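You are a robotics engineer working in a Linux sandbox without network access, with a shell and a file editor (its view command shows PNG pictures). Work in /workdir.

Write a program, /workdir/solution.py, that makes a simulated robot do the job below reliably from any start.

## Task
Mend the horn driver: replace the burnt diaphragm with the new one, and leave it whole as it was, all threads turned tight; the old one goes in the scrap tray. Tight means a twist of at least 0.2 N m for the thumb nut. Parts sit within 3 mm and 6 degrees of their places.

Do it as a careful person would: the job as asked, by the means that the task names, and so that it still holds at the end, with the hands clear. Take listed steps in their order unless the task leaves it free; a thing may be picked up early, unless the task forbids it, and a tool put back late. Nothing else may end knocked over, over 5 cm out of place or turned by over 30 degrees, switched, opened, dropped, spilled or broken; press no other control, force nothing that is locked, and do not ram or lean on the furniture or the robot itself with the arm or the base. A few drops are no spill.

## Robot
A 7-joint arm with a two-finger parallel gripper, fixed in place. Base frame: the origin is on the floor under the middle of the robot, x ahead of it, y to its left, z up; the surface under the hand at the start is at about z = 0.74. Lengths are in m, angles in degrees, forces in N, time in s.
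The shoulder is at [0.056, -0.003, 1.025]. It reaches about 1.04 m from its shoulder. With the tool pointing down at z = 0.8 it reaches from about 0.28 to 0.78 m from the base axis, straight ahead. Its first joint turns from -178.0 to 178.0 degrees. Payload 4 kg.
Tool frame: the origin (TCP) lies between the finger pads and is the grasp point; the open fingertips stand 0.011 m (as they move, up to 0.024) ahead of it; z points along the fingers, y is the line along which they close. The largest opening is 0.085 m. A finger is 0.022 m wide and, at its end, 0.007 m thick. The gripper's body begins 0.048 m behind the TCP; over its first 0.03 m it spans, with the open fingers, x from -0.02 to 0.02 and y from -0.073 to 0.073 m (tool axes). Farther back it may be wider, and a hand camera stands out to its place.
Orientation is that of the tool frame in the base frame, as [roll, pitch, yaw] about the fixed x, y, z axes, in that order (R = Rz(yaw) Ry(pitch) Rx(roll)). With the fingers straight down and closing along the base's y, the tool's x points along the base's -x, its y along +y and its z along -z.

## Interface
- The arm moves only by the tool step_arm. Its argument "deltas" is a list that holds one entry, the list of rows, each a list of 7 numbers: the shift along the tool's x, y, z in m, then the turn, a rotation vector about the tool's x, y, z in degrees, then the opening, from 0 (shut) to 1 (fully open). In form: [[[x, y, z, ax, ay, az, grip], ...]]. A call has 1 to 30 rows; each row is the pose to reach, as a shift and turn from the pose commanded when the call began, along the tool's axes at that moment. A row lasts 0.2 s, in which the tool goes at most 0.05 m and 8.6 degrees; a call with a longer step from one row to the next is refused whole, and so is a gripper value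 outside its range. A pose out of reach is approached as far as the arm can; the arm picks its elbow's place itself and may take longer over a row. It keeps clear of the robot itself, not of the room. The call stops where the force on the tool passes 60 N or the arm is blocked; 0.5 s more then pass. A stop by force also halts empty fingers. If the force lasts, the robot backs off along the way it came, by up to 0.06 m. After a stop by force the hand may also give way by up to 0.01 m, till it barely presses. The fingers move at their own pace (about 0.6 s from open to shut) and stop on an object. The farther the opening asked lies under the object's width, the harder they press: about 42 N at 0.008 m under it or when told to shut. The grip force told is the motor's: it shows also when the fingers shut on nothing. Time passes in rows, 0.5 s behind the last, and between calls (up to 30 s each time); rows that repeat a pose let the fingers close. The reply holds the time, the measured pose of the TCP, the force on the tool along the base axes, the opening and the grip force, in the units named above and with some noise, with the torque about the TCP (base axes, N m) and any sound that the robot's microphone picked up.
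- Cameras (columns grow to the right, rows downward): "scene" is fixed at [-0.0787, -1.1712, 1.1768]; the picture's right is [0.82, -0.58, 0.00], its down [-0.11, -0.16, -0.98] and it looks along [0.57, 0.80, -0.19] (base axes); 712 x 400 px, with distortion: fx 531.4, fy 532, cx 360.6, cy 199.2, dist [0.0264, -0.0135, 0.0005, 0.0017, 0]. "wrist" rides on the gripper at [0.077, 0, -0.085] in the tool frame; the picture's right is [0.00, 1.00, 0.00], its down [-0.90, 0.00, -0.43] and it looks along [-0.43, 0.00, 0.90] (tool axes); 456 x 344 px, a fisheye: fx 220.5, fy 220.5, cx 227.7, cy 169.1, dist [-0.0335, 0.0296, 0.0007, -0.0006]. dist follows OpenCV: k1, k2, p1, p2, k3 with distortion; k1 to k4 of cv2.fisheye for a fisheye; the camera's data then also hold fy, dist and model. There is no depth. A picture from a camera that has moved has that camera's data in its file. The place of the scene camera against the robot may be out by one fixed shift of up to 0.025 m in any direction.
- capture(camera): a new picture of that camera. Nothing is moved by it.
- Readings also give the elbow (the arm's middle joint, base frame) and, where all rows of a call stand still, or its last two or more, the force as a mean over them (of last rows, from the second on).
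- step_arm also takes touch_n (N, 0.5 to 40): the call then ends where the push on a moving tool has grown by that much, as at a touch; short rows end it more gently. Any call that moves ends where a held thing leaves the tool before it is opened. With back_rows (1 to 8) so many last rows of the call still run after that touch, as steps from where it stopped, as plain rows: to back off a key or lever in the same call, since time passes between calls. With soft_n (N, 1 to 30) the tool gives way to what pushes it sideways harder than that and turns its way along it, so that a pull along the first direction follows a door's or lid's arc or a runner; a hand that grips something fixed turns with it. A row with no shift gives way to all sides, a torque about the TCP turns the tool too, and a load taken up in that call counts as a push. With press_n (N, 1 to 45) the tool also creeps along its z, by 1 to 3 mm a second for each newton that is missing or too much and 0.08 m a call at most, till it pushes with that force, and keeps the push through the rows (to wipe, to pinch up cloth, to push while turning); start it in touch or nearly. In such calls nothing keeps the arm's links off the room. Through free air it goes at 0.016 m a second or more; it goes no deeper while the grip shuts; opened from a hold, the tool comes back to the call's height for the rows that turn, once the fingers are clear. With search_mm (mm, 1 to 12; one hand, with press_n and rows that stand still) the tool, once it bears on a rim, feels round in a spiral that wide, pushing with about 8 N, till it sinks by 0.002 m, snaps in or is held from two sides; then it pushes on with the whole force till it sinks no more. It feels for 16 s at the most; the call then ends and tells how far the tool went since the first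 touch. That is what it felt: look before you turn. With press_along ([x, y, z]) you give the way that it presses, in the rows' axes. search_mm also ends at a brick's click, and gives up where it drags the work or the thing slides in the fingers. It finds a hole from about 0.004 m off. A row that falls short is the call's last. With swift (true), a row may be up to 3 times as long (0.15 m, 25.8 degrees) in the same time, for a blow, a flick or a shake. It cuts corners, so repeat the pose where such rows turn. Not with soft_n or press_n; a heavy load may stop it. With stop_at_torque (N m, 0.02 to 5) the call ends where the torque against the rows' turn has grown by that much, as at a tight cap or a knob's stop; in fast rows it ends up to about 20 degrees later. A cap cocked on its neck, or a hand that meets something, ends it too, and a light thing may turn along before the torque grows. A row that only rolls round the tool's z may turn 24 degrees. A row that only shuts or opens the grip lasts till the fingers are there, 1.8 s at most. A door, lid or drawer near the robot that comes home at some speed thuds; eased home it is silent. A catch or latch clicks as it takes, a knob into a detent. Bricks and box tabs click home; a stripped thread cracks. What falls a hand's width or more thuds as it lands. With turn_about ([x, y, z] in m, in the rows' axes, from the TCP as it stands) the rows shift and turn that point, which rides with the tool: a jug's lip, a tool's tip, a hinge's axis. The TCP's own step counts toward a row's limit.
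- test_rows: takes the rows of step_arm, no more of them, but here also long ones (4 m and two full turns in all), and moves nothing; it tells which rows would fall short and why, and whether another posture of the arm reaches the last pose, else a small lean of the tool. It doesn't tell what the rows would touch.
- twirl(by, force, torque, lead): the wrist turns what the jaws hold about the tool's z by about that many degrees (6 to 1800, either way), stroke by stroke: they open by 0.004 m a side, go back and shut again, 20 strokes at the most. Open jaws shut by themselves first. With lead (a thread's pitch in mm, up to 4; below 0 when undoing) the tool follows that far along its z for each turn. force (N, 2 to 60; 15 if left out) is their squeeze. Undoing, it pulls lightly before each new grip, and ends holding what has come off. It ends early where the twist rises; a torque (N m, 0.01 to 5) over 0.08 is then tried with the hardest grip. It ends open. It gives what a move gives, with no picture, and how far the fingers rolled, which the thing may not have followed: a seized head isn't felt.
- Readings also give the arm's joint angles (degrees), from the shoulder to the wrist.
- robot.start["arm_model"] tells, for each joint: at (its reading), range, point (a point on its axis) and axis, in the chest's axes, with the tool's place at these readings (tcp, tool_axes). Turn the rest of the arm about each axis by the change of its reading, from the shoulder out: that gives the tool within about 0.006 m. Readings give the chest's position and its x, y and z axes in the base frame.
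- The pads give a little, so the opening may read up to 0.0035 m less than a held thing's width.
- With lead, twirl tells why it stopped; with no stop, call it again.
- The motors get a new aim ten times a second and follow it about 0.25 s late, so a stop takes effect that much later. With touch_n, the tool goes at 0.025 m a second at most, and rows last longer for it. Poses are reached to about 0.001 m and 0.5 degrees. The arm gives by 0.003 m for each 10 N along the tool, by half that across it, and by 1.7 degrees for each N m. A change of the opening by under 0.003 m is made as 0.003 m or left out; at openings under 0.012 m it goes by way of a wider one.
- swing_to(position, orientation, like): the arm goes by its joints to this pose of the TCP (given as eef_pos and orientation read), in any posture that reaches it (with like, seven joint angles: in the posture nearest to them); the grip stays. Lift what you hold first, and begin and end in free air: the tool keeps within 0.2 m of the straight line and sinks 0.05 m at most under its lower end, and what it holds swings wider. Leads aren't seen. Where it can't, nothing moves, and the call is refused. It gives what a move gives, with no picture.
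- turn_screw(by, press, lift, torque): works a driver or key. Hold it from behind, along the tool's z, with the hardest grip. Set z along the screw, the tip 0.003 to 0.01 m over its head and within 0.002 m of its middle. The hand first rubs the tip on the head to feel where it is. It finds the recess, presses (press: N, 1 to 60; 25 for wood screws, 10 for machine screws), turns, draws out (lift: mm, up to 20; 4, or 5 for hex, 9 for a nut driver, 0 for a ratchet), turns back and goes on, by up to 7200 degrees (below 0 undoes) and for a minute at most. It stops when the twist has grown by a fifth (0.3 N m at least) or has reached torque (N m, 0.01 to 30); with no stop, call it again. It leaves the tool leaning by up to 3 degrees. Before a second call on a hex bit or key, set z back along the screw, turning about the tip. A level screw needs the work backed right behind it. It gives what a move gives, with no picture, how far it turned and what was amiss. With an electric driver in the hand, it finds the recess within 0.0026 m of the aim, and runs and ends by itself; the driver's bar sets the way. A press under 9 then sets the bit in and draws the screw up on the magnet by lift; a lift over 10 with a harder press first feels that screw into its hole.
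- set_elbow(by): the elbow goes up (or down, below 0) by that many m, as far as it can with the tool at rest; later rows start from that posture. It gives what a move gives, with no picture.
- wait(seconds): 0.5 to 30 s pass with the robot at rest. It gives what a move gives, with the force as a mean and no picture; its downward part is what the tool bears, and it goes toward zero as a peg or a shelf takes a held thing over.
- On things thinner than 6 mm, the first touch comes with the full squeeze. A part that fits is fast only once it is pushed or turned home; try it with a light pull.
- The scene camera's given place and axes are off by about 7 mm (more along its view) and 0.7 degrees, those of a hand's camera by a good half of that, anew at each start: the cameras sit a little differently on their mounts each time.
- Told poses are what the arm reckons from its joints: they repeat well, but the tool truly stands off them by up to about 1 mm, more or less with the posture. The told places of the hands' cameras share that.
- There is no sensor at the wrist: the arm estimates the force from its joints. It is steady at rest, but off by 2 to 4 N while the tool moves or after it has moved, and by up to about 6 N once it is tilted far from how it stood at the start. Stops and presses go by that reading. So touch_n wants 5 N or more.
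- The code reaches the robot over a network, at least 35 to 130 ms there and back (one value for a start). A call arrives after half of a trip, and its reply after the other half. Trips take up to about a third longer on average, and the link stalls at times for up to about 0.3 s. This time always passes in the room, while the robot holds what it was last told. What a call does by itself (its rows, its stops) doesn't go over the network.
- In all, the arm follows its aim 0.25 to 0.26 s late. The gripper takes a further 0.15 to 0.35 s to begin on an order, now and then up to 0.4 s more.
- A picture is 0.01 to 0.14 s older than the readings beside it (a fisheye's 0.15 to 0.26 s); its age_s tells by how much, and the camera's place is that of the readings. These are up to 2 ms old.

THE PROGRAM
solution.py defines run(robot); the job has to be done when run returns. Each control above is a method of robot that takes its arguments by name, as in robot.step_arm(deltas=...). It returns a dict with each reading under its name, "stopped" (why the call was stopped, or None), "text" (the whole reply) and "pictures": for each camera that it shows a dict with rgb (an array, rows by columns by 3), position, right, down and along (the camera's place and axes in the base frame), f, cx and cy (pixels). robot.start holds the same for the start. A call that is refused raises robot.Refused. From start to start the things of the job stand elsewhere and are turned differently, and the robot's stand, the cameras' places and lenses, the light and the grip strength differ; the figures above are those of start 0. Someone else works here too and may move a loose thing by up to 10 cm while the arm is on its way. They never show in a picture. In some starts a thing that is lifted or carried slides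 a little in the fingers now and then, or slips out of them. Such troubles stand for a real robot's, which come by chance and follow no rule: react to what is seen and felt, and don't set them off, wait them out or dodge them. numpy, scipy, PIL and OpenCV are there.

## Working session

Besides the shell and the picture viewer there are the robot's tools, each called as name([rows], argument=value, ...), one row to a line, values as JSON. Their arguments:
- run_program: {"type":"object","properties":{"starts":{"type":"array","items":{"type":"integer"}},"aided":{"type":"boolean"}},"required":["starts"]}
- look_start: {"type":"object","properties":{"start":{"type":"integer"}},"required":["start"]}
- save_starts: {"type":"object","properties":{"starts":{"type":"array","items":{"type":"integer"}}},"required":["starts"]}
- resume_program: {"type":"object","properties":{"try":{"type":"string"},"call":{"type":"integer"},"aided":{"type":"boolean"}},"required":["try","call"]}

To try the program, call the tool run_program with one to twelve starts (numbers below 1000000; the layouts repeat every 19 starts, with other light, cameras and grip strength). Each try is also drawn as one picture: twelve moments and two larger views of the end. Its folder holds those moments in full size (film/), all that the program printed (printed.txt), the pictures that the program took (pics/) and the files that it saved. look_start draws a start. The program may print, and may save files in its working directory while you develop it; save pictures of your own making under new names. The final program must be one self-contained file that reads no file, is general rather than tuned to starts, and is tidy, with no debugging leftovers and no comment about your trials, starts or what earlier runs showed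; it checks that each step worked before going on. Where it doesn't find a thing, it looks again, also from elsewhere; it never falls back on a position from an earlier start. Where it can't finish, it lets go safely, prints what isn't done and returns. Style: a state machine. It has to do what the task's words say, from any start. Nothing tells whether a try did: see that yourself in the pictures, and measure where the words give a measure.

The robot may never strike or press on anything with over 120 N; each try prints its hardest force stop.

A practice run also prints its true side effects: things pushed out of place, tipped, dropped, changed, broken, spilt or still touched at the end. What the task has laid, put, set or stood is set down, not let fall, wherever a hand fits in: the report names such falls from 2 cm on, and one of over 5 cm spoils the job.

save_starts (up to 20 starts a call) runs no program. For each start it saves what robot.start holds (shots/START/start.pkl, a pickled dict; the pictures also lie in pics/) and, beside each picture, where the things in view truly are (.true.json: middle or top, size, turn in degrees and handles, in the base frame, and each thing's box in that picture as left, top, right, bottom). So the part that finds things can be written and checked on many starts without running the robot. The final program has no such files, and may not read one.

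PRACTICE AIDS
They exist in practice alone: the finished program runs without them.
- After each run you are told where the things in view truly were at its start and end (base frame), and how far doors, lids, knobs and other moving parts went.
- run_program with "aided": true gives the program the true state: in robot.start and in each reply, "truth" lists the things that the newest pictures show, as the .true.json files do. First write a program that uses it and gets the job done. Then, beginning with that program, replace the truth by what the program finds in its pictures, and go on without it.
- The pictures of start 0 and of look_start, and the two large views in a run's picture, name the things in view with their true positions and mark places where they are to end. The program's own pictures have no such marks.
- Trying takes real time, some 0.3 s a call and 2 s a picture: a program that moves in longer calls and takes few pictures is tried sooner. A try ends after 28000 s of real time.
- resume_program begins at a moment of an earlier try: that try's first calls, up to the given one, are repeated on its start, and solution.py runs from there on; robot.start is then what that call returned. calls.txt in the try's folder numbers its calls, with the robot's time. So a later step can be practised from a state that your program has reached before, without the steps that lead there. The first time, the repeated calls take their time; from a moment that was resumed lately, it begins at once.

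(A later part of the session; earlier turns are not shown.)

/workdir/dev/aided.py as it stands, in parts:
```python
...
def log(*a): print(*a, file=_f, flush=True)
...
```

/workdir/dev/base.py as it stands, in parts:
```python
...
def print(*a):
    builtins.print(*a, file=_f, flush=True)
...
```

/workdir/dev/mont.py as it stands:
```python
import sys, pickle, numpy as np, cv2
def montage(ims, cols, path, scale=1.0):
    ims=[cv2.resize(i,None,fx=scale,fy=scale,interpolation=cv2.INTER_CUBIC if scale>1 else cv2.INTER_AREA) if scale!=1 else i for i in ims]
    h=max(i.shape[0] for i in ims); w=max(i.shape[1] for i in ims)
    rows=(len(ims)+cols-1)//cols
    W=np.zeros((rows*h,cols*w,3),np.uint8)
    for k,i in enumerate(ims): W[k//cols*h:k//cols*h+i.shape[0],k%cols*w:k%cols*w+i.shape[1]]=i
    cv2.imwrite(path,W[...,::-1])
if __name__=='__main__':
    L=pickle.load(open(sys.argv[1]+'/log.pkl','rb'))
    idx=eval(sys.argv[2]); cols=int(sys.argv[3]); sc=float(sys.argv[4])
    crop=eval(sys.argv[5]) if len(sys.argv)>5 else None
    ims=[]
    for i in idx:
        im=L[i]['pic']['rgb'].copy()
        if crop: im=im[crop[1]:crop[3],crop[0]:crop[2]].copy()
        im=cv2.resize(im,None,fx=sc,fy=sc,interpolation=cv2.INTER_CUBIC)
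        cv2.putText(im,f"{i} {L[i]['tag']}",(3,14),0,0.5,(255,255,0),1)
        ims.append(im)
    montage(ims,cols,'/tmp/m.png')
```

```bash
cd /workdir && for s in 20 23 24 25 27 29 35 36; do echo "== $s"; grep -E "LOST|MOVED|ABORT|correct|search|>>" runs/013_start$s/out.txt | grep -v "touch" | cut -c1-260; done; ls -la runs/013_start20 | head -20
```

```text
== 20
    >> 112.5 {'stopped in row 10': "the force on the tool changed by as much as was asked; the commanded pose now lies on the row's line, as far along as the tool got"} stopped in row 10: the force on the tool changed by as much as was asked; the commanded pos
    >> 209.0 {'stopped in row 11': "the force on the tool changed by as much as was asked; the commanded pose now lies on the row's line, as far along as the tool got"} stopped in row 11: the force on the tool changed by as much as was asked; the commanded pos
    >> 298.9 {'stopped in row 9': "the force on the tool changed by as much as was asked; the commanded pose now lies on the row's line, as far along as the tool got"} stopped in row 9: the force on the tool changed by as much as was asked; the commanded pose 
    >> 314.8 {'stopped in row 10': "the force on the tool changed by as much as was asked; the commanded pose now lies on the row's line, as far along as the tool got"} stopped in row 10: the force on the tool changed by as much as was asked; the commanded pos
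    >> 330.8 {'stopped in row 11': "the force on the tool changed by as much as was asked; the commanded pose now lies on the row's line, as far along as the tool got"} stopped in row 11: the force on the tool changed by as much as was asked; the commanded pos
    >> 349.6 {'stopped in row 11': "the force on the tool changed by as much as was asked; the commanded pose now lies on the row's line, as far along as the tool got"} stopped in row 11: the force on the tool changed by as much as was asked; the commanded pos
    >> 365.4 {'heard': 'thud', 'stopped in row 21': 'the held thing left the tool; the commanded pose is now the measured one'} stopped in row 21: the held thing left the tool; the commanded pose is now the measured one
LOST cork gasket
MOVED cork gasket 0.019 {'name': 'cork gasket', 'centre': [0.518, -0.296, 0.752], 'size': [0.058, 0.057, 0.008], 'yaw': 114.0, 'tilt': 0, 'foot_top_z': [0.748, 0.756]}
MOVED cork gasket 0.059 {'name': 'cork gasket', 'centre': [0.533, -0.353, 0.752], 'size': [0.058, 0.057, 0.008], 'yaw': 111.0, 'tilt': 0, 'foot_top_z': [0.748, 0.756]}
    >> 396.3 {'stopped in row 11': "the force on the tool changed by as much as was asked; the commanded pose now lies on the row's line, as far along as the tool got"} stopped in row 11: the force on the tool changed by as much as was asked; the commanded pos
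    >> 417.4 {'stopped in row 12': "the force on the tool changed by as much as was asked; the commanded pose now lies on the row's line, as far along as the tool got"} stopped in row 12: the force on the tool changed by as much as was asked; the commanded pos
    >> 443.7 {'stopped in row 13': "the force on the tool changed by as much as was asked; the commanded pose now lies on the row's line, as far along as the tool got"} stopped in row 13: the force on the tool changed by as much as was asked; the commanded pos
    >> 465.2 {'stopped in row 16': "the force on the tool changed by as much as was asked; the commanded pose now lies on the row's line, as far along as the tool got"} stopped in row 16: the force on the tool changed by as much as was asked; the commanded pos
    >> 482.5 {'stopped in row 12': "the force on the tool changed by as much as was asked; the commanded pose now lies on the row's line, as far along as the tool got"} stopped in row 12: the force on the tool changed by as much as was asked; the commanded pos
    >> 500.8 {'stopped in row 14': "the force on the tool changed by as much as was asked; the commanded pose now lies on the row's line, as far along as the tool got"} stopped in row 14: the force on the tool changed by as much as was asked; the commanded pos
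    >> 517.4 {'stopped in row 20': "the force on the tool changed by as much as was asked; the commanded pose now lies on the row's line, as far along as the tool got"} stopped in row 20: the force on the tool changed by as much as was asked; the commanded pos
    >> 534.5 {'stopped in row 13': "the force on the tool changed by as much as was asked; the commanded pose now lies on the row's line, as far along as the tool got"} stopped in row 13: the force on the tool changed by as much as was asked; the commanded pos
    >> 626.9 {'fingers rolled': 18.0, 'strokes': 2} the twist at the wrist rose to the torque asked for
    >> 642.9 {'stopped in row 12': "the force on the tool changed by as much as was asked; the commanded pose now lies on the row's line, as far along as the tool got"} stopped in row 12: the force on the tool changed by as much as was asked; the commanded pos
    >> 735.1 {'fingers rolled': 22.0, 'strokes': 2} the twist at the wrist rose to the torque asked for
    >> 750.2 {'stopped in row 11': "the force on the tool changed by as much as was asked; the commanded pose now lies on the row's line, as far along as the tool got"} stopped in row 11: the force on the tool changed by as much as was asked; the commanded pos
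    >> 840.0 {'fingers rolled': 21.0, 'strokes': 2} the twist at the wrist rose to the torque asked for
== 23
    >> 118.3 {'stopped in row 12': "the force on the tool changed by as much as was asked; the commanded pose now lies on the row's line, as far along as the tool got"} stopped in row 12: the force on the tool changed by as much as was asked; the commanded pos
    >> 216.6 {'stopped in row 11': "the force on the tool changed by as much as was asked; the commanded pose now lies on the row's line, as far along as the tool got"} stopped in row 11: the force on the tool changed by as much as was asked; the commanded pos
    >> 319.3 {'stopped in row 12': "the force on the tool changed by as much as was asked; the commanded pose now lies on the row's line, as far along as the tool got"} stopped in row 12: the force on the tool changed by as much as was asked; the commanded pos
    >> 334.6 {'stopped in row 11': "the force on the tool changed by as much as was asked; the commanded pose now lies on the row's line, as far along as the tool got"} stopped in row 11: the force on the tool changed by as much as was asked; the commanded pos
    >> 350.3 {'stopped in row 11': "the force on the tool changed by as much as was asked; the commanded pose now lies on the row's line, as far along as the tool got"} stopped in row 11: the force on the tool changed by as much as was asked; the commanded pos
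    >> 367.6 {'stopped in row 12': "the force on the tool changed by as much as was asked; the commanded pose now lies on the row's line, as far along as the tool got"} stopped in row 12: the force on the tool changed by as much as was asked; the commanded pos
    >> 385.4 {'stopped in row 12': "the force on the tool changed by as much as was asked; the commanded pose now lies on the row's line, as far along as the tool got"} stopped in row 12: the force on the tool changed by as much as was asked; the commanded pos
    >> 403.4 {'stopped in row 13': "the force on the tool changed by as much as was asked; the commanded pose now lies on the row's line, as far along as the tool got"} stopped in row 13: the force on the tool changed by as much as was asked; the commanded pos
    >> 425.9 {'stopped in row 13': "the force on the tool changed by as much as was asked; the commanded pose now lies on the row's line, as far along as the tool got"} stopped in row 13: the force on the tool changed by as much as was asked; the commanded pos
    >> 445.1 {'stopped in row 17': "the force on the tool changed by as much as was asked; the commanded pose now lies on the row's line, as far along as the tool got"} stopped in row 17: the force on the tool changed by as much as was asked; the commanded pos
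    >> 463.9 {'stopped in row 13': "the force on the tool changed by as much as was asked; the commanded pose now lies on the row's line, as far along as the tool got"} stopped in row 13: the force on the tool changed by as much as was asked; the commanded pos
    >> 481.5 {'stopped in row 13': "the force on the tool changed by as much as was asked; the commanded pose now lies on the row's line, as far along as the tool got"} stopped in row 13: the force on the tool changed by as much as was asked; the commanded pos
    >> 498.7 {'stopped in row 20': "the force on the tool changed by as much as was asked; the commanded pose now lies on the row's line, as far along as the tool got"} stopped in row 20: the force on the tool changed by as much as was asked; the commanded pos
    >> 522.9 {'stopped in row 12': "the force on the tool changed by as much as was asked; the commanded pose now lies on the row's line, as far along as the tool got"} stopped in row 12: the force on the tool changed by as much as was asked; the commanded pos
    >> 621.7 {'fingers rolled': 22.0, 'strokes': 2} the twist at the wrist rose to the torque asked for
   correct [-0.0013  0.0007]
    >> 638.9 {'stopped in row 11': "the force on the tool changed by as much as was asked; the commanded pose now lies on the row's line, as far along as the tool got"} stopped in row 11: the force on the tool changed by as much as was asked; the commanded pos
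    >> 740.4 {'fingers rolled': 1.0, 'strokes': 2} the twist at the wrist rose to the torque asked for
   correct [-0.002   0.0002]
    >> 762.1 {'stopped in row 12': "the force on the tool changed by as much as was asked; the commanded pose now lies on the row's line, as far along as the tool got"} stopped in row 12: the force on the tool changed by as much as was asked; the commanded pos
    >> 856.4 {'fingers rolled': 21.0, 'strokes': 2} the twist at the wrist rose to the torque asked for
== 24
    >> 112.6 {'stopped in row 11': "the force on the tool changed by as much as was asked; the commanded pose now lies on the row's line, as far along as the tool got"} stopped in row 11: the force on the tool changed by as much as was asked; the commanded pos
    >> 215.3 {'stopped in row 12': "the force on the tool changed by as much as was asked; the commanded pose now lies on the row's line, as far along as the tool got"} stopped in row 12: the force on the tool changed by as much as was asked; the commanded pos
    >> 313.2 {'stopped in row 12': "the force on the tool changed by as much as was asked; the commanded pose now lies on the row's line, as far along as the tool got"} stopped in row 12: the force on the tool changed by as much as was asked; the commanded pos
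    >> 327.8 {'stopped in row 10': "the force on the tool changed by as much as was asked; the commanded pose now lies on the row's line, as far along as the tool got"} stopped in row 10: the force on the tool changed by as much as was asked; the commanded pos
    >> 343.0 {'stopped in row 12': "the force on the tool changed by as much as was asked; the commanded pose now lies on the row's line, as far along as the tool got"} stopped in row 12: the force on the tool changed by as much as was asked; the commanded pos
    >> 361.0 {'stopped in row 12': "the force on the tool changed by as much as was asked; the commanded pose now lies on the row's line, as far along as the tool got"} stopped in row 12: the force on the tool changed by as much as was asked; the commanded pos
    >> 381.2 {'stopped in row 13': "the force on the tool changed by as much as was asked; the commanded pose now lies on the row's line, as far along as the tool got"} stopped in row 13: the force on the tool changed by as much as was asked; the commanded pos
    >> 401.1 {'stopped in row 13': "the force on the tool changed by as much as was asked; the commanded pose now lies on the row's line, as far along as the tool got"} stopped in row 13: the force on the tool changed by as much as was asked; the commanded pos
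   correct [-0.0014 -0.0005]
    >> 423.8 {'stopped in row 12': "the force on the tool changed by as much as was asked; the commanded pose now lies on the row's line, as far along as the tool got"} stopped in row 12: the force on the tool changed by as much as was asked; the commanded pos
    >> 445.4 {'stopped in row 18': "the force on the tool changed by as much as was asked; the commanded pose now lies on the row's line, as far along as the tool got"} stopped in row 18: the force on the tool changed by as much as was asked; the commanded pos
    >> 464.5 {'stopped in row 12': "the force on the tool changed by as much as was asked; the commanded pose now lies on the row's line, as far along as the tool got"} stopped in row 12: the force on the tool changed by as much as was asked; the commanded pos
   correct [ 0.0006 -0.0011]
    >> 481.8 {'stopped in row 13': "the force on the tool changed by as much as was asked; the commanded pose now lies on the row's line, as far along as the tool got"} stopped in row 13: the force on the tool changed by as much as was asked; the commanded pos
    >> 497.9 {'stopped in row 20': "the force on the tool changed by as much as was asked; the commanded pose now lies on the row's line, as far along as the tool got"} stopped in row 20: the force on the tool changed by as much as was asked; the commanded pos
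    >> 515.5 {'stopped in row 12': "the force on the tool changed by as much as was asked; the commanded pose now lies on the row's line, as far along as the tool got"} stopped in row 12: the force on the tool changed by as much as was asked; the commanded pos
    >> 614.0 {'fingers rolled': 17.0, 'strokes': 2} the twist at the wrist rose to the torque asked for
   correct [ 0.001  -0.0012]
    >> 638.3 {'stopped in row 12': "the force on the tool changed by as much as was asked; the commanded pose now lies on the row's line, as far along as the tool got"} stopped in row 12: the force on the tool changed by as much as was asked; the commanded pos
    >> 730.5 {'fingers rolled': 2.0, 'strokes': 2} the twist at the wrist rose to the torque asked for
   correct [ 0.0014 -0.0012]
    >> 751.3 {'stopped in row 13': "the force on the tool changed by as much as was asked; the commanded pose now lies on the row's line, as far along as the tool got"} stopped in row 13: the force on the tool changed by as much as was asked; the commanded pos
    >> 844.8 {'fingers rolled': 2.0, 'strokes': 2} the twist at the wrist rose to the torque asked for
== 25
    >> 113.5 {'stopped in row 11': "the force on the tool changed by as much as was asked; the commanded pose now lies on the row's line, as far along as the tool got"} stopped in row 11: the force on the tool changed by as much as was asked; the commanded pos
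    >> 217.3 {'stopped in row 11': "the force on the tool changed by as much as was asked; the commanded pose now lies on the row's line, as far along as the tool got"} stopped in row 11: the force on the tool changed by as much as was asked; the commanded pos
    >> 309.3 {'stopped in row 13': "the force on the tool changed by as much as was asked; the commanded pose now lies on the row's line, as far along as the tool got"} stopped in row 13: the force on the tool changed by as much as was asked; the commanded pos
< truncated lines 75-111 >
...ped in row 13': "the force on the tool changed by as much as was asked; the commanded pose now lies on the row's line, as far along as the tool got"} stopped in row 13: the force on the tool changed by as much as was asked; the commanded pos
    >> 681.1 {'fingers rolled': 1.0, 'strokes': 2} the twist at the wrist rose to the torque asked for
    >> 696.3 {'stopped in row 10': "the force on the tool changed by as much as was asked; the commanded pose now lies on the row's line, as far along as the tool got"} stopped in row 10: the force on the tool changed by as much as was asked; the commanded pos
    >> 783.8 {'fingers rolled': 0.0, 'strokes': 2} the twist at the wrist rose to the torque asked for
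== 29
    >> 110.7 {'stopped in row 12': "the force on the tool changed by as much as was asked; the commanded pose now lies on the row's line, as far along as the tool got"} stopped in row 12: the force on the tool changed by as much as was asked; the commanded pos
    >> 220.1 {'stopped in row 11': "the force on the tool changed by as much as was asked; the commanded pose now lies on the row's line, as far along as the tool got"} stopped in row 11: the force on the tool changed by as much as was asked; the commanded pos
    >> 321.0 {'stopped in row 12': "the force on the tool changed by as much as was asked; the commanded pose now lies on the row's line, as far along as the tool got"} stopped in row 12: the force on the tool changed by as much as was asked; the commanded pos
    >> 337.4 {'stopped in row 11': "the force on the tool changed by as much as was asked; the commanded pose now lies on the row's line, as far along as the tool got"} stopped in row 11: the force on the tool changed by as much as was asked; the commanded pos
    >> 354.2 {'stopped in row 11': "the force on the tool changed by as much as was asked; the commanded pose now lies on the row's line, as far along as the tool got"} stopped in row 11: the force on the tool changed by as much as was asked; the commanded pos
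    >> 373.5 {'stopped in row 12': "the force on the tool changed by as much as was asked; the commanded pose now lies on the row's line, as far along as the tool got"} stopped in row 12: the force on the tool changed by as much as was asked; the commanded pos
    >> 391.5 {'stopped in row 12': "the force on the tool changed by as much as was asked; the commanded pose now lies on the row's line, as far along as the tool got"} stopped in row 12: the force on the tool changed by as much as was asked; the commanded pos
    >> 410.1 {'stopped in row 12': "the force on the tool changed by as much as was asked; the commanded pose now lies on the row's line, as far along as the tool got"} stopped in row 12: the force on the tool changed by as much as was asked; the commanded pos
    >> 434.0 {'stopped in row 12': "the force on the tool changed by as much as was asked; the commanded pose now lies on the row's line, as far along as the tool got"} stopped in row 12: the force on the tool changed by as much as was asked; the commanded pos
    >> 452.6 {'stopped in row 16': "the force on the tool changed by as much as was asked; the commanded pose now lies on the row's line, as far along as the tool got"} stopped in row 16: the force on the tool changed by as much as was asked; the commanded pos
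    >> 472.1 {'stopped in row 12': "the force on the tool changed by as much as was asked; the commanded pose now lies on the row's line, as far along as the tool got"} stopped in row 12: the force on the tool changed by as much as was asked; the commanded pos
    >> 490.9 {'stopped in row 14': "the force on the tool changed by as much as was asked; the commanded pose now lies on the row's line, as far along as the tool got"} stopped in row 14: the force on the tool changed by as much as was asked; the commanded pos
    >> 507.3 {'stopped in row 20': "the force on the tool changed by as much as was asked; the commanded pose now lies on the row's line, as far along as the tool got"} stopped in row 20: the force on the tool changed by as much as was asked; the commanded pos
    >> 525.1 {'stopped in row 10': "the force on the tool changed by as much as was asked; the commanded pose now lies on the row's line, as far along as the tool got"} stopped in row 10: the force on the tool changed by as much as was asked; the commanded pos
    >> 620.5 {'fingers rolled': 17.0, 'strokes': 2} the twist at the wrist rose to the torque asked for
    >> 642.1 {'stopped in row 11': "the force on the tool changed by as much as was asked; the commanded pose now lies on the row's line, as far along as the tool got"} stopped in row 11: the force on the tool changed by as much as was asked; the commanded pos
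    >> 739.3 {'fingers rolled': 17.0, 'strokes': 2} the twist at the wrist rose to the torque asked for
    >> 762.0 {'stopped in row 11': "the force on the tool changed by as much as was asked; the commanded pose now lies on the row's line, as far along as the tool got"} stopped in row 11: the force on the tool changed by as much as was asked; the commanded pos
    >> 853.4 {'fingers rolled': 21.0, 'strokes': 2} the twist at the wrist rose to the torque asked for
== 35
    >> 111.5 {'stopped in row 11': "the force on the tool changed by as much as was asked; the commanded pose now lies on the row's line, as far along as the tool got"} stopped in row 11: the force on the tool changed by as much as was asked; the commanded pos
    >> 210.2 {'stopped in row 13': "the force on the tool changed by as much as was asked; the commanded pose now lies on the row's line, as far along as the tool got"} stopped in row 13: the force on the tool changed by as much as was asked; the commanded pos
    >> 314.2 {'stopped in row 12': "the force on the tool changed by as much as was asked; the commanded pose now lies on the row's line, as far along as the tool got"} stopped in row 12: the force on the tool changed by as much as was asked; the commanded pos
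    >> 329.1 {'stopped in row 11': "the force on the tool changed by as much as was asked; the commanded pose now lies on the row's line, as far along as the tool got"} stopped in row 11: the force on the tool changed by as much as was asked; the commanded pos
    >> 344.3 {'stopped in row 12': "the force on the tool changed by as much as was asked; the commanded pose now lies on the row's line, as far along as the tool got"} stopped in row 12: the force on the tool changed by as much as was asked; the commanded pos
    >> 360.6 {'stopped in row 12': "the force on the tool changed by as much as was asked; the commanded pose now lies on the row's line, as far along as the tool got"} stopped in row 12: the force on the tool changed by as much as was asked; the commanded pos
    >> 379.1 {'stopped in row 13': "the force on the tool changed by as much as was asked; the commanded pose now lies on the row's line, as far along as the tool got"} stopped in row 13: the force on the tool changed by as much as was asked; the commanded pos
    >> 397.2 {'stopped in row 12': "the force on the tool changed by as much as was asked; the commanded pose now lies on the row's line, as far along as the tool got"} stopped in row 12: the force on the tool changed by as much as was asked; the commanded pos
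    >> 422.5 {'stopped in row 12': "the force on the tool changed by as much as was asked; the commanded pose now lies on the row's line, as far along as the tool got"} stopped in row 12: the force on the tool changed by as much as was asked; the commanded pos
    >> 443.7 {'stopped in row 18': "the force on the tool changed by as much as was asked; the commanded pose now lies on the row's line, as far along as the tool got"} stopped in row 18: the force on the tool changed by as much as was asked; the commanded pos
    >> 461.2 {'stopped in row 13': "the force on the tool changed by as much as was asked; the commanded pose now lies on the row's line, as far along as the tool got"} stopped in row 13: the force on the tool changed by as much as was asked; the commanded pos
    >> 476.6 {'stopped in row 13': "the force on the tool changed by as much as was asked; the commanded pose now lies on the row's line, as far along as the tool got"} stopped in row 13: the force on the tool changed by as much as was asked; the commanded pos
    >> 492.5 {'stopped in row 20': "the force on the tool changed by as much as was asked; the commanded pose now lies on the row's line, as far along as the tool got"} stopped in row 20: the force on the tool changed by as much as was asked; the commanded pos
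    >> 509.7 {'stopped in row 13': "the force on the tool changed by as much as was asked; the commanded pose now lies on the row's line, as far along as the tool got"} stopped in row 13: the force on the tool changed by as much as was asked; the commanded pos
    >> 606.1 {'fingers rolled': 22.0, 'strokes': 2} the twist at the wrist rose to the torque asked for
    >> 622.3 {'stopped in row 13': "the force on the tool changed by as much as was asked; the commanded pose now lies on the row's line, as far along as the tool got"} stopped in row 13: the force on the tool changed by as much as was asked; the commanded pos
    >> 716.0 {'fingers rolled': 17.0, 'strokes': 2} the twist at the wrist rose to the torque asked for
    >> 737.3 {'stopped in row 11': "the force on the tool changed by as much as was asked; the commanded pose now lies on the row's line, as far along as the tool got"} stopped in row 11: the force on the tool changed by as much as was asked; the commanded pos
    >> 830.8 {'fingers rolled': 16.0, 'strokes': 2} the twist at the wrist rose to the torque asked for
== 36
    >> 115.5 {'stopped in row 10': "the force on the tool changed by as much as was asked; the commanded pose now lies on the row's line, as far along as the tool got"} stopped in row 10: the force on the tool changed by as much as was asked; the commanded pos
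    >> 210.6 {'stopped in row 11': "the force on the tool changed by as much as was asked; the commanded pose now lies on the row's line, as far along as the tool got"} stopped in row 11: the force on the tool changed by as much as was asked; the commanded pos
    >> 306.7 {'stopped in row 10': "the force on the tool changed by as much as was asked; the commanded pose now lies on the row's line, as far along as the tool got"} stopped in row 10: the force on the tool changed by as much as was asked; the commanded pos
    >> 324.6 {'stopped in row 11': "the force on the tool changed by as much as was asked; the commanded pose now lies on the row's line, as far along as the tool got"} stopped in row 11: the force on the tool changed by as much as was asked; the commanded pos
    >> 340.5 {'stopped in row 13': "the force on the tool changed by as much as was asked; the commanded pose now lies on the row's line, as far along as the tool got"} stopped in row 13: the force on the tool changed by as much as was asked; the commanded pos
    >> 359.1 {'stopped in row 12': "the force on the tool changed by as much as was asked; the commanded pose now lies on the row's line, as far along as the tool got"} stopped in row 12: the force on the tool changed by as much as was asked; the commanded pos
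    >> 376.9 {'stopped in row 12': "the force on the tool changed by as much as was asked; the commanded pose now lies on the row's line, as far along as the tool got"} stopped in row 12: the force on the tool changed by as much as was asked; the commanded pos
    >> 396.1 {'stopped in row 13': "the force on the tool changed by as much as was asked; the commanded pose now lies on the row's line, as far along as the tool got"} stopped in row 13: the force on the tool changed by as much as was asked; the commanded pos
    >> 425.8 {'stopped in row 14': "the force on the tool changed by as much as was asked; the commanded pose now lies on the row's line, as far along as the tool got"} stopped in row 14: the force on the tool changed by as much as was asked; the commanded pos
    >> 442.8 {'stopped in row 16': "the force on the tool changed by as much as was asked; the commanded pose now lies on the row's line, as far along as the tool got"} stopped in row 16: the force on the tool changed by as much as was asked; the commanded pos
    >> 462.4 {'stopped in row 11': "the force on the tool changed by as much as was asked; the commanded pose now lies on the row's line, as far along as the tool got"} stopped in row 11: the force on the tool changed by as much as was asked; the commanded pos
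    >> 472.1 {'stopped in row 1': 'the held thing left the tool; the commanded pose is now the measured one'} stopped in row 1: the held thing left the tool; the commanded pose is now the measured one
    >> 480.4 {'stopped in row 13': "the force on the tool changed by as much as was asked; the commanded pose now lies on the row's line, as far along as the tool got"} stopped in row 13: the force on the tool changed by as much as was asked; the commanded pos
    >> 496.8 {'stopped in row 20': "the force on the tool changed by as much as was asked; the commanded pose now lies on the row's line, as far along as the tool got"} stopped in row 20: the force on the tool changed by as much as was asked; the commanded pos
    >> 520.0 {'stopped in row 11': "the force on the tool changed by as much as was asked; the commanded pose now lies on the row's line, as far along as the tool got"} stopped in row 11: the force on the tool changed by as much as was asked; the commanded pos
    >> 615.5 {'fingers rolled': 2.0, 'strokes': 2} the twist at the wrist rose to the torque asked for
    >> 635.9 {'stopped in row 12': "the force on the tool changed by as much as was asked; the commanded pose now lies on the row's line, as far along as the tool got"} stopped in row 12: the force on the tool changed by as much as was asked; the commanded pos
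    >> 728.2 {'fingers rolled': 1.0, 'strokes': 2} the twist at the wrist rose to the torque asked for
   correct [-0.0012  0.0001]
    >> 749.5 {'stopped in row 12': "the force on the tool changed by as much as was asked; the commanded pose now lies on the row's line, as far along as the tool got"} stopped in row 12: the force on the tool changed by as much as was asked; the commanded pos
    >> 843.8 {'fingers rolled': 71.0, 'strokes': 3} the twist at the wrist rose to the torque asked for
total 53328
drwxr-xr-x  4 agent agent     4096 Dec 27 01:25 .
drwxr-xr-x 39 agent agent     4096 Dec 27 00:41 ..
-rw-r--r--  1 agent agent     6926 Jan  1  1970 calls.txt
drwxr-xr-x  2 agent agent     4096 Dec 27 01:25 film
-rw-r--r--  1 agent agent  1298038 Jan  1  1970 film.png
-rw-r--r--  1 agent agent 53221672 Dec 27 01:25 log.pkl
-rw-r--r--  1 agent agent    25175 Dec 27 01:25 out.txt
drwxr-xr-x  2 agent agent    12288 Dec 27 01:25 pics
-rw-r--r--  1 agent agent        0 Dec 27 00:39 printed.txt
-rw-r--r--  1 agent agent    14438 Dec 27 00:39 solution.py
```

```bash
cd /workdir && python3 - <<'E'
import re
for s in (20,23,24,25,27,29,35,36):
    L=open(f'runs/013_start{s}/out.txt').read().split('\n')
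    out=[]
    for l in L:
        m=re.match(r'\s+hand (\w+ \w+) \[(.*?)\] tilt (\S+) yaw (\S+) open (\S+) (\S+)',l)
        if m:
            d=[float(x) for x in m[2].split()]
            x=d[0]+(15.3 if m[1]=='back cover' else 0)
            if abs(x)>1.6 or abs(d[1])>1.6 or float(m[3])>1: out.append(f"{m[1].split()[1]}{d}t{m[3]}")
        if 'LOST' in l or 'MOVED' in l or 'search' in l: out.append(l[:30].strip())
    print(s,out)
    print('   touch',[ (l.split()[2][:4],round(float(l.split()[3])*1000,1),l.split()[4][0]) for l in L if l.startswith('   touch')])
E
```

```text
20 ['cover[7.6, 12.7, 16.3]t0', 'cover[8.4, 13.4, 16.2]t0', 'cover[8.0, 13.3, 16.2]t1', 'LOST cork gasket', "MOVED cork gasket 0.019 {'name", "MOVED cork gasket 0.059 {'name", 'gasket[-0.0, 0.0, 16.5]t2', 'gasket[-0.7, 0.7, 15.6]t2', 'cover[7.6, 13.8, 14.6]t0', 'cover[7.1, 12.8, 14.9]t0', 'cover[7.1, 12.3, 15.1]t0', 'cover[7.7, 13.3, 14.6]t0']
   touch [('nut', 2.1, 'T'), ('nut', 0.0, 'T'), ('nut', 0.1, 'T'), ('cove', 0.3, 'T'), ('damp', -0.2, 'T'), ('ring', 0.0, 'T'), ('gask', -0.8, 'T'), ('diap', 0.0, 'T'), ('diap', -0.2, 'T'), ('gask', 0.2, 'T'), ('ring', 0.0, 'T'), ('damp', -0.1, 'T'), ('cove', -0.4, 'T'), ('nut', -0.5, 'T'), ('nut', -0.2, 'T'), ('nut', -0.0, 'T')]
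23 ['cover[6.9, 12.6, 15.6]t0', 'cover[6.9, 12.7, 16.1]t0', 'cover[7.2, 12.4, 16.7]t0', 'gasket[-1.7, -0.5, 17.1]t0', 'gasket[0.2, 0.3, 16.2]t2', 'cover[7.2, 13.0, 15.9]t0', 'cover[7.7, 13.3, 15.6]t0', 'cover[7.7, 13.1, 15.8]t0', 'cover[7.1, 13.0, 15.1]t0', 'nut[1.7, 0.4, 18.1]t0', 'nut[1.9, 0.2, 18.6]t1', 'nut[2.2, 0.5, 18.4]t0']
   touch [('nut', 0.5, 'T'), ('nut', 0.3, 'T'), ('nut', 0.4, 'T'), ('cove', 0.5, 'T'), ('damp', -0.1, 'T'), ('ring', -0.1, 'T'), ('gask', -0.1, 'T'), ('diap', 0.7, 'T'), ('diap', 0.2, 'T'), ('gask', -0.7, 'T'), ('ring', -0.0, 'T'), ('damp', 0.3, 'T'), ('cove', -0.5, 'T'), ('nut', -0.3, 'T'), ('nut', -0.7, 'T'), ('nut', -0.5, 'T')]
24 ['cover[8.0, -13.1, 15.8]t0', 'cover[8.0, -13.0, 16.3]t0', 'cover[8.4, -12.7, 17.0]t0', 'diaphragm[1.7, 0.0, 8.3]t1', 'diaphragm[-0.9, -0.1, 8.3]t3', 'diaphragm[-1.0, 1.2, 8.9]t3', 'diaphragm[-1.6, 0.7, 8.2]t3', 'gasket[-0.2, 0.5, 16.6]t2', 'cover[7.5, -13.2, 16.9]t0', 'cover[7.4, -12.1, 16.9]t0', 'cover[7.9, -12.5, 16.5]t0', 'cover[7.4, -12.4, 16.2]t0', 'nut[-1.7, -0.5, 19.4]t0']
   touch [('nut', 0.4, 'T'), ('nut', -0.4, 'T'), ('nut', 0.4, 'T'), ('cove', 0.7, 'T'), ('damp', -0.2, 'T'), ('ring', -0.0, 'T'), ('gask', 0.3, 'T'), ('diap', -0.2, 'T'), ('diap', 0.9, 'T'), ('gask', -0.9, 'T'), ('ring', -0.2, 'T'), ('damp', 0.1, 'T'), ('cove', -0.6, 'T'), ('nut', -0.6, 'T'), ('nut', -0.1, 'T'), ('nut', -0.1, 'T')]
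25 ['cover[7.7, 13.4, 15.5]t0', 'cover[6.8, 12.7, 15.5]t0', 'cover[7.0, 13.2, 15.4]t0', 'diaphragm[0.5, 0.2, 8.6]t14', 'diaphragm[0.4, 0.3, 9.0]t14', 'cover[7.6, 12.6, 15.6]t0', 'cover[7.5, 13.1, 15.8]t0', 'cover[7.4, 12.9, 16.5]t0', 'cover[7.0, 12.6, 15.4]t0']
   touch [('nut', 0.1, 'T'), ('nut', 0.5, 'T'), ('nut', 0.4, 'T'), ('cove', 0.3, 'T'), ('damp', -0.3, 'T'), ('ring', 0.0, 'T'), ('gask', 0.1, 'T'), ('diap', 0.0, 'T'), ('diap', -0.0, 'T'), ('gask', 0.0, 'T'), ('ring', -0.2, 'T'), ('damp', 0.5, 'T'), ('cove', -0.4, 'T'), ('nut', -0.1, 'T'), ('nut', -0.5, 'T'), ('nut', -0.3, 'T')]
27 ['cover[7.7, -12.9, 16.2]t0', 'cover[7.8, -12.8, 16.2]t0', 'cover[8.1, -12.9, 16.7]t0', "MOVED new diaphragm 0.013 {'na", "MOVED new diaphragm 0.049 {'na", 'gasket[0.5, 0.4, 14.8]t2', 'gasket[-0.1, 0.3, 14.7]t2', 'gasket[0.7, 0.7, 15.1]t2', 'cover[7.9, -12.9, 16.3]t0', 'cover[7.1, -12.6, 16.4]t0', 'cover[7.8, -12.1, 15.9]t0', 'cover[7.5, -12.6, 16.0]t0']
   touch [('nut', -0.7, 'T'), ('nut', -0.5, 'T'), ('nut', 0.0, 'T'), ('cove', 0.4, 'T'), ('damp', -0.3, 'T'), ('ring', -0.0, 'T'), ('gask', 0.1, 'T'), ('diap', -0.0, 'T'), ('diap', -0.0, 'T'), ('gask', -0.7, 'T'), ('ring', 0.2, 'T'), ('damp', -0.0, 'T'), ('cove', -0.3, 'T'), ('nut', -0.5, 'T'), ('nut', -0.4, 'T'), ('nut', -0.2, 'T')]
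29 ['cover[7.4, 12.8, 15.0]t0', 'cover[7.4, 12.8, 15.4]t0', 'cover[6.6, 13.3, 15.8]t0', 'gasket[0.1, 0.1, 16.7]t2', 'gasket[-0.3, 0.6, 16.8]t2', 'gasket[-0.2, 0.1, 16.2]t2', 'cover[7.5, 13.4, 15.6]t0', 'cover[7.4, 13.1, 16.2]t0', 'cover[7.0, 13.4, 16.1]t0', 'cover[7.0, 12.8, 16.0]t0']
   touch [('nut', 0.1, 'T'), ('nut', 0.1, 'T'), ('nut', 0.1, 'T'), ('cove', 0.4, 'T'), ('damp', -0.2, 'T'), ('ring', 0.2, 'T'), ('gask', -0.1, 'T'), ('diap', 0.0, 'T'), ('diap', 0.2, 'T'), ('gask', -0.5, 'T'), ('ring', -0.0, 'T'), ('damp', -0.3, 'T'), ('cove', -0.2, 'T'), ('nut', -0.5, 'T'), ('nut', -0.4, 'T'), ('nut', -0.8, 'T')]
35 ['cover[6.8, -13.2, 15.9]t0', 'cover[6.8, -13.3, 16.1]t0', 'cover[7.6, -13.6, 16.5]t0', 'diaphragm[0.8, 0.6, 8.6]t14', 'diaphragm[0.4, -0.3, 9.1]t14', 'gasket[0.1, 0.0, 16.9]t2', 'gasket[-0.3, 0.3, 17.1]t2', 'gasket[0.4, -0.1, 16.8]t2', 'cover[7.9, -13.3, 15.6]t0', 'cover[7.9, -13.1, 16.1]t0', 'cover[7.7, -13.5, 16.5]t0', 'cover[8.0, -13.3, 15.9]t0']
   touch [('nut', 0.2, 'T'), ('nut', -0.5, 'T'), ('nut', -0.7, 'T'), ('cove', 0.5, 'T'), ('damp', 0.1, 'T'), ('ring', 0.1, 'T'), ('gask', -0.1, 'T'), ('diap', -0.1, 'T'), ('diap', 0.1, 'T'), ('gask', -0.1, 'T'), ('ring', 0.1, 'T'), ('damp', 0.1, 'T'), ('cove', -0.2, 'T'), ('nut', -0.3, 'T'), ('nut', -0.4, 'T'), ('nut', -0.6, 'T')]
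36 ['cover[7.0, 13.2, 17.0]t0', 'cover[7.9, 12.8, 16.9]t0', 'cover[7.8, 12.9, 17.6]t0', 'diaphragm[-0.0, -0.5, 8.3]t14', 'diaphragm[0.1, -0.4, 9.3]t13', 'cover[7.9, 13.8, 15.0]t0', 'cover[8.1, 13.4, 15.8]t0', 'cover[8.4, 12.7, 16.7]t0', 'cover[7.9, 13.1, 15.5]t0']
   touch [('nut', 0.4, 'T'), ('nut', 0.3, 'T'), ('nut', 0.1, 'T'), ('cove', 0.7, 'T'), ('damp', -0.2, 'T'), ('ring', 0.1, 'T'), ('gask', -0.0, 'T'), ('diap', 0.0, 'T'), ('diap', -0.5, 'T'), ('gask', -0.0, 'T'), ('ring', -0.0, 'T'), ('damp', 0.4, 'T'), ('cove', -0.3, 'T'), ('nut', -0.4, 'T'), ('nut', -0.2, 'T'), ('nut', -0.3, 'T')]
```

View /workdir/runs/013_start20/film.png

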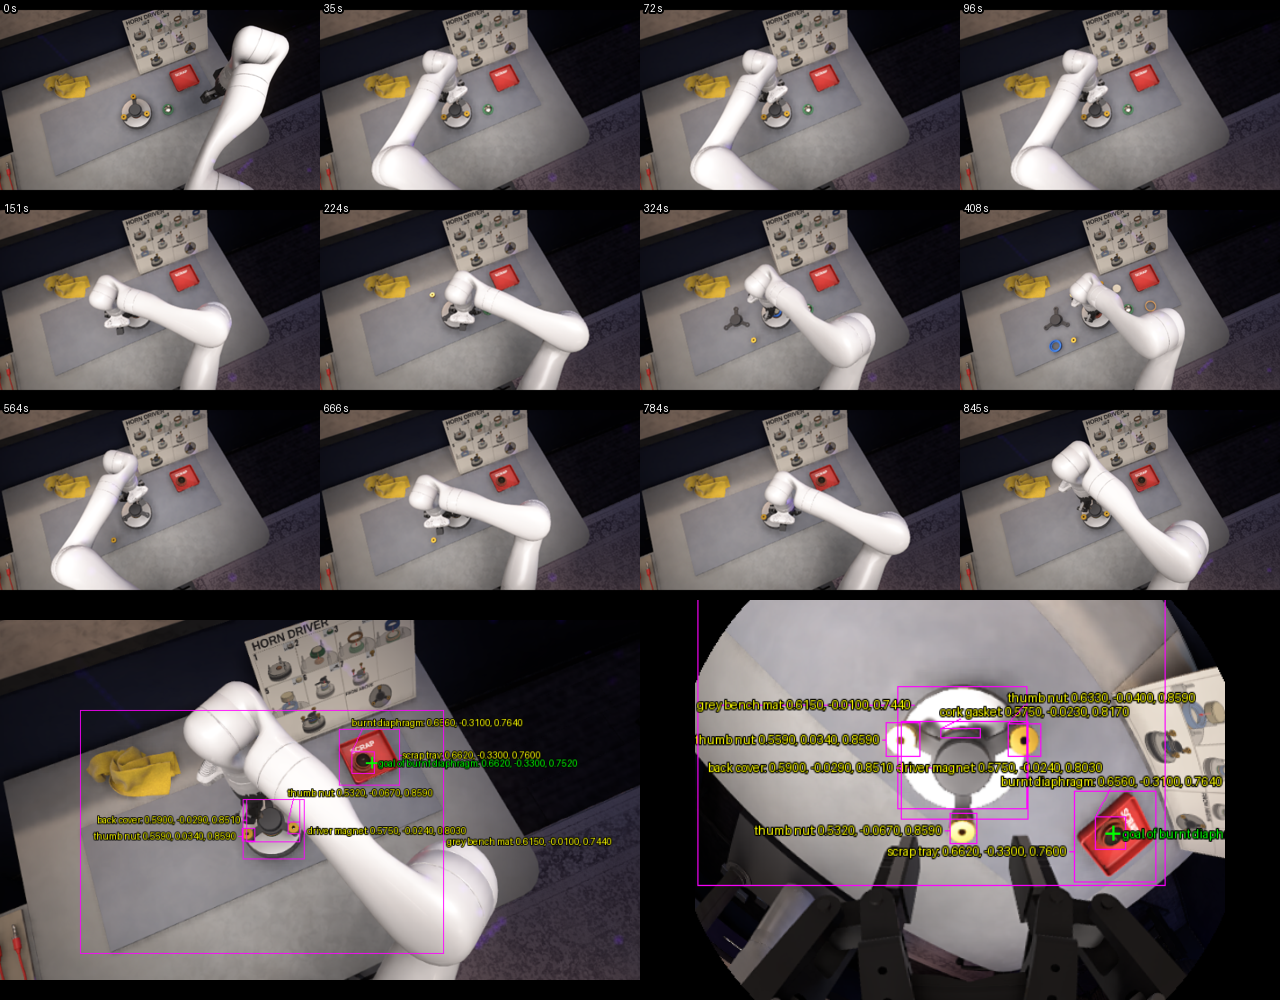

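```bash
cd /workdir && cat > dev/pick.py <<'E'
import sys,pickle,cv2,numpy as np
sys.path.insert(0,'/workdir/dev')
from mont import montage
def load(run): return pickle.load(open(f'/workdir/runs/{run}/log.pkl','rb'))
def sheet(items,cols,sc=1.0,crop=None,path='/tmp/m.png'):
    ims=[]
    for im,tag in items:
        if crop: im=im[crop[1]:crop[3],crop[0]:crop[2]]
        im=cv2.resize(im,None,fx=sc,fy=sc,interpolation=cv2.INTER_CUBIC if sc>1 else cv2.INTER_AREA).copy()
        cv2.putText(im,tag,(3,12),0,0.42,(255,255,0),1); ims.append(im)
    montage(ims,cols,path)
E
python3 - <<'E'
import sys; sys.path.insert(0,'/workdir/dev')
from pick import *
it=[]
for s in (19,33,37):
    L=load(f'013_start{s}')
    for i,e in enumerate(L):
        if e['tag'].startswith(('lost high','lost close')): it.append((e['pic']['rgb'],f"{s}:{i} {e['tag']}"))
sheet(it,3,1.0)
L=load('013_start25'); print([(i,e['tag']) for i,e in enumerate(L)][:40],len(L))
E
```

```text
[(0, 'survey'), (1, 'cal'), (2, 'cal'), (3, 'cal'), (4, 'cal'), (5, 'over nut'), (6, 'free nut'), (7, 'carried thumb nut'), (8, 'left thumb nut'), (9, 'over nut'), (10, 'free nut'), (11, 'carried thumb nut'), (12, 'left thumb nut'), (13, 'over nut'), (14, 'free nut'), (15, 'carried thumb nut'), (16, 'left thumb nut'), (17, 'over back cover'), (18, 'at back cover'), (19, 'shut back cover'), (20, 'carried back cover'), (21, 'left back cover'), (22, 'over felt damper'), (23, 'at felt damper'), (24, 'shut felt damper'), (25, 'carried felt damper'), (26, 'left felt damper'), (27, 'over clamp ring'), (28, 'at clamp ring'), (29, 'shut clamp ring'), (30, 'carried clamp ring'), (31, 'left clamp ring'), (32, 'over cork gasket'), (33, 'at cork gasket'), (34, 'shut cork gasket'), (35, 'carried cork gasket'), (36, 'left cork gasket'), (37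, 'over burnt diaphragm'), (38, 'at burnt diaphragm'), (39, 'shut burnt diaphragm')] 101
```

View /tmp/m.png

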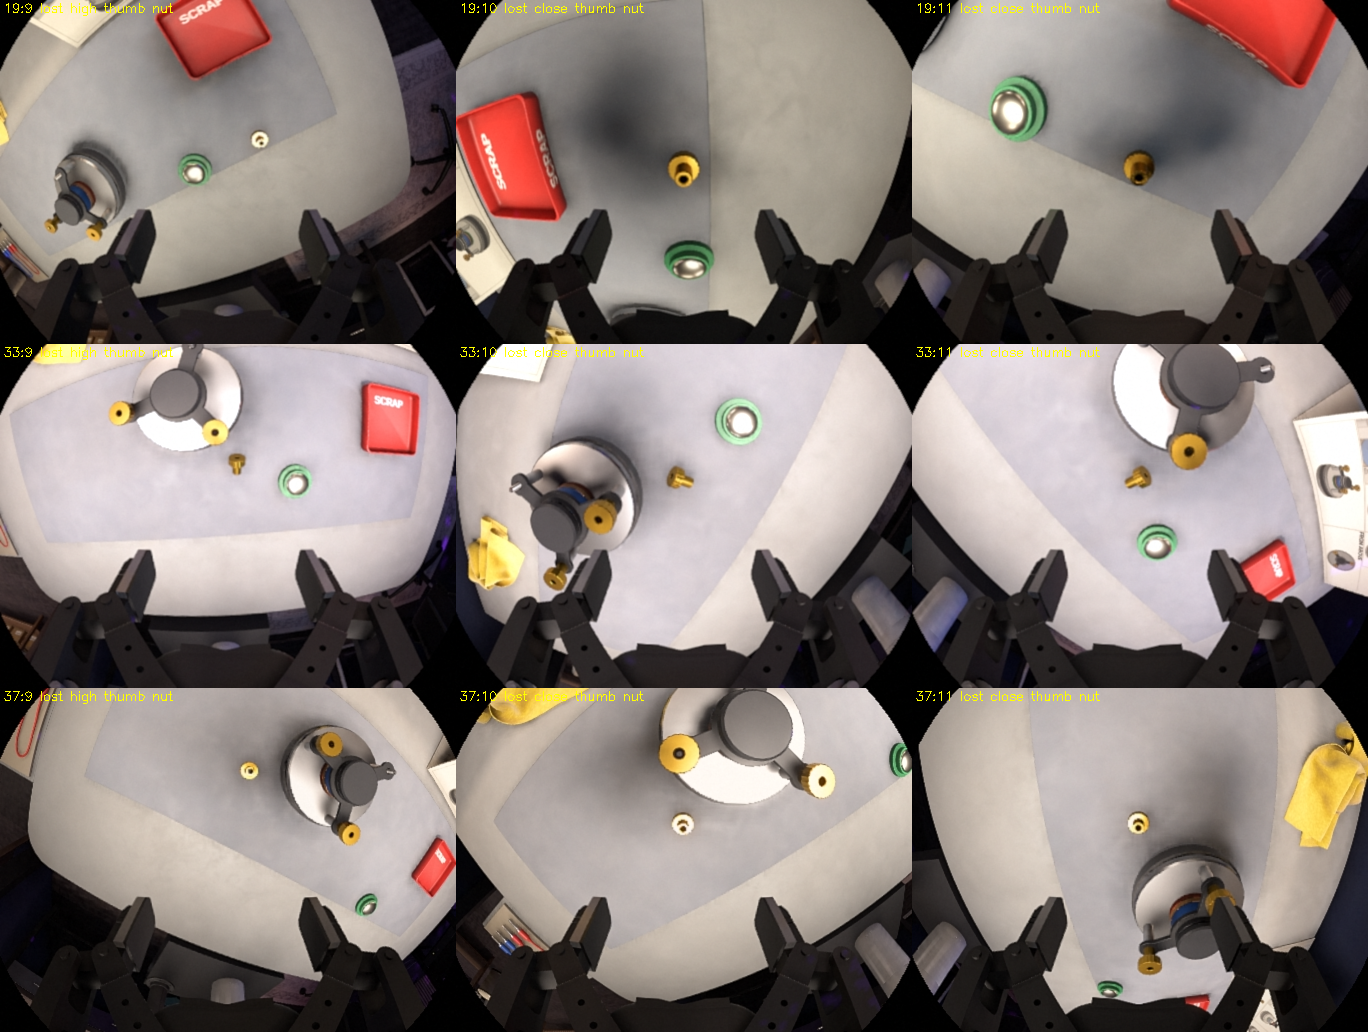

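```bash
cd /workdir && python3 - <<'E'
import sys; sys.path.insert(0,'/workdir/dev')
from pick import *
it=[]
for s in (25,29):
    L=load(f'013_start{s}')
    if s==25: print([(i,e['tag']) for i,e in enumerate(L)][40:])
    for i in (20,26,31,36,57-11): it.append((L[i]['pic']['rgb'],f"{s}:{i} {L[i]['tag']}"))
    for i in (22,27,32,37,43): it.append((L[i]['pic']['rgb'],f"{s}:{i} {L[i]['tag']}"))
sheet(it,5,1.3,(118,70,338,280))
E
```

```text
[(40, 'tray'), (41, 'carried burnt diaphragm'), (42, 'left burnt diaphragm'), (43, 'bare'), (44, 'over new diaphragm'), (45, 'over new diaphragm'), (46, 'at new diaphragm'), (47, 'shut new diaphragm'), (48, 'carried new diaphragm'), (49, 'seated new diaphragm'), (50, 'left new diaphragm'), (51, 'over cork gasket'), (52, 'at cork gasket'), (53, 'shut cork gasket'), (54, 'carried cork gasket'), (55, 'seated cork gasket'), (56, 'left cork gasket'), (57, 'over clamp ring'), (58, 'at clamp ring'), (59, 'shut clamp ring'), (60, 'carried clamp ring'), (61, 'seated clamp ring'), (62, 'left clamp ring'), (63, 'over felt damper'), (64, 'at felt damper'), (65, 'shut felt damper'), (66, 'carried felt damper'), (67, 'seated felt damper'), (68, 'left felt damper'), (69, 'over back cover'), (70, 'at back cover'), (71, 'shut back cover'), (72, 'carried back cover'), (73, 'seated back cover'), (74, 'left back cover'), (75, 'over thumb nut'), (76, 'at thumb nut'), (77, 'shut thumb nut'), (78, 'carried thumb nut'), (79, 'seated thumb nut'), (80, 'turned nut'), (81, 'turned nut'), (82, 'tight nut'), (83, 'over thumb nut'), (84, 'at thumb nut'), (85, 'shut thumb nut'), (86, 'carried thumb nut'), (87, 'seated thumb nut'), (88, 'turned nut'), (89, 'turned nut'), (90, 'tight nut'), (91, 'over thumb nut'), (92, 'at thumb nut'), (93, 'shut thumb nut'), (94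, 'carried thumb nut'), (95, 'seated thumb nut'), (96, 'turned nut'), (97, 'turned nut'), (98, 'tight nut'), (99, 'end'), (100, 'end')]
```

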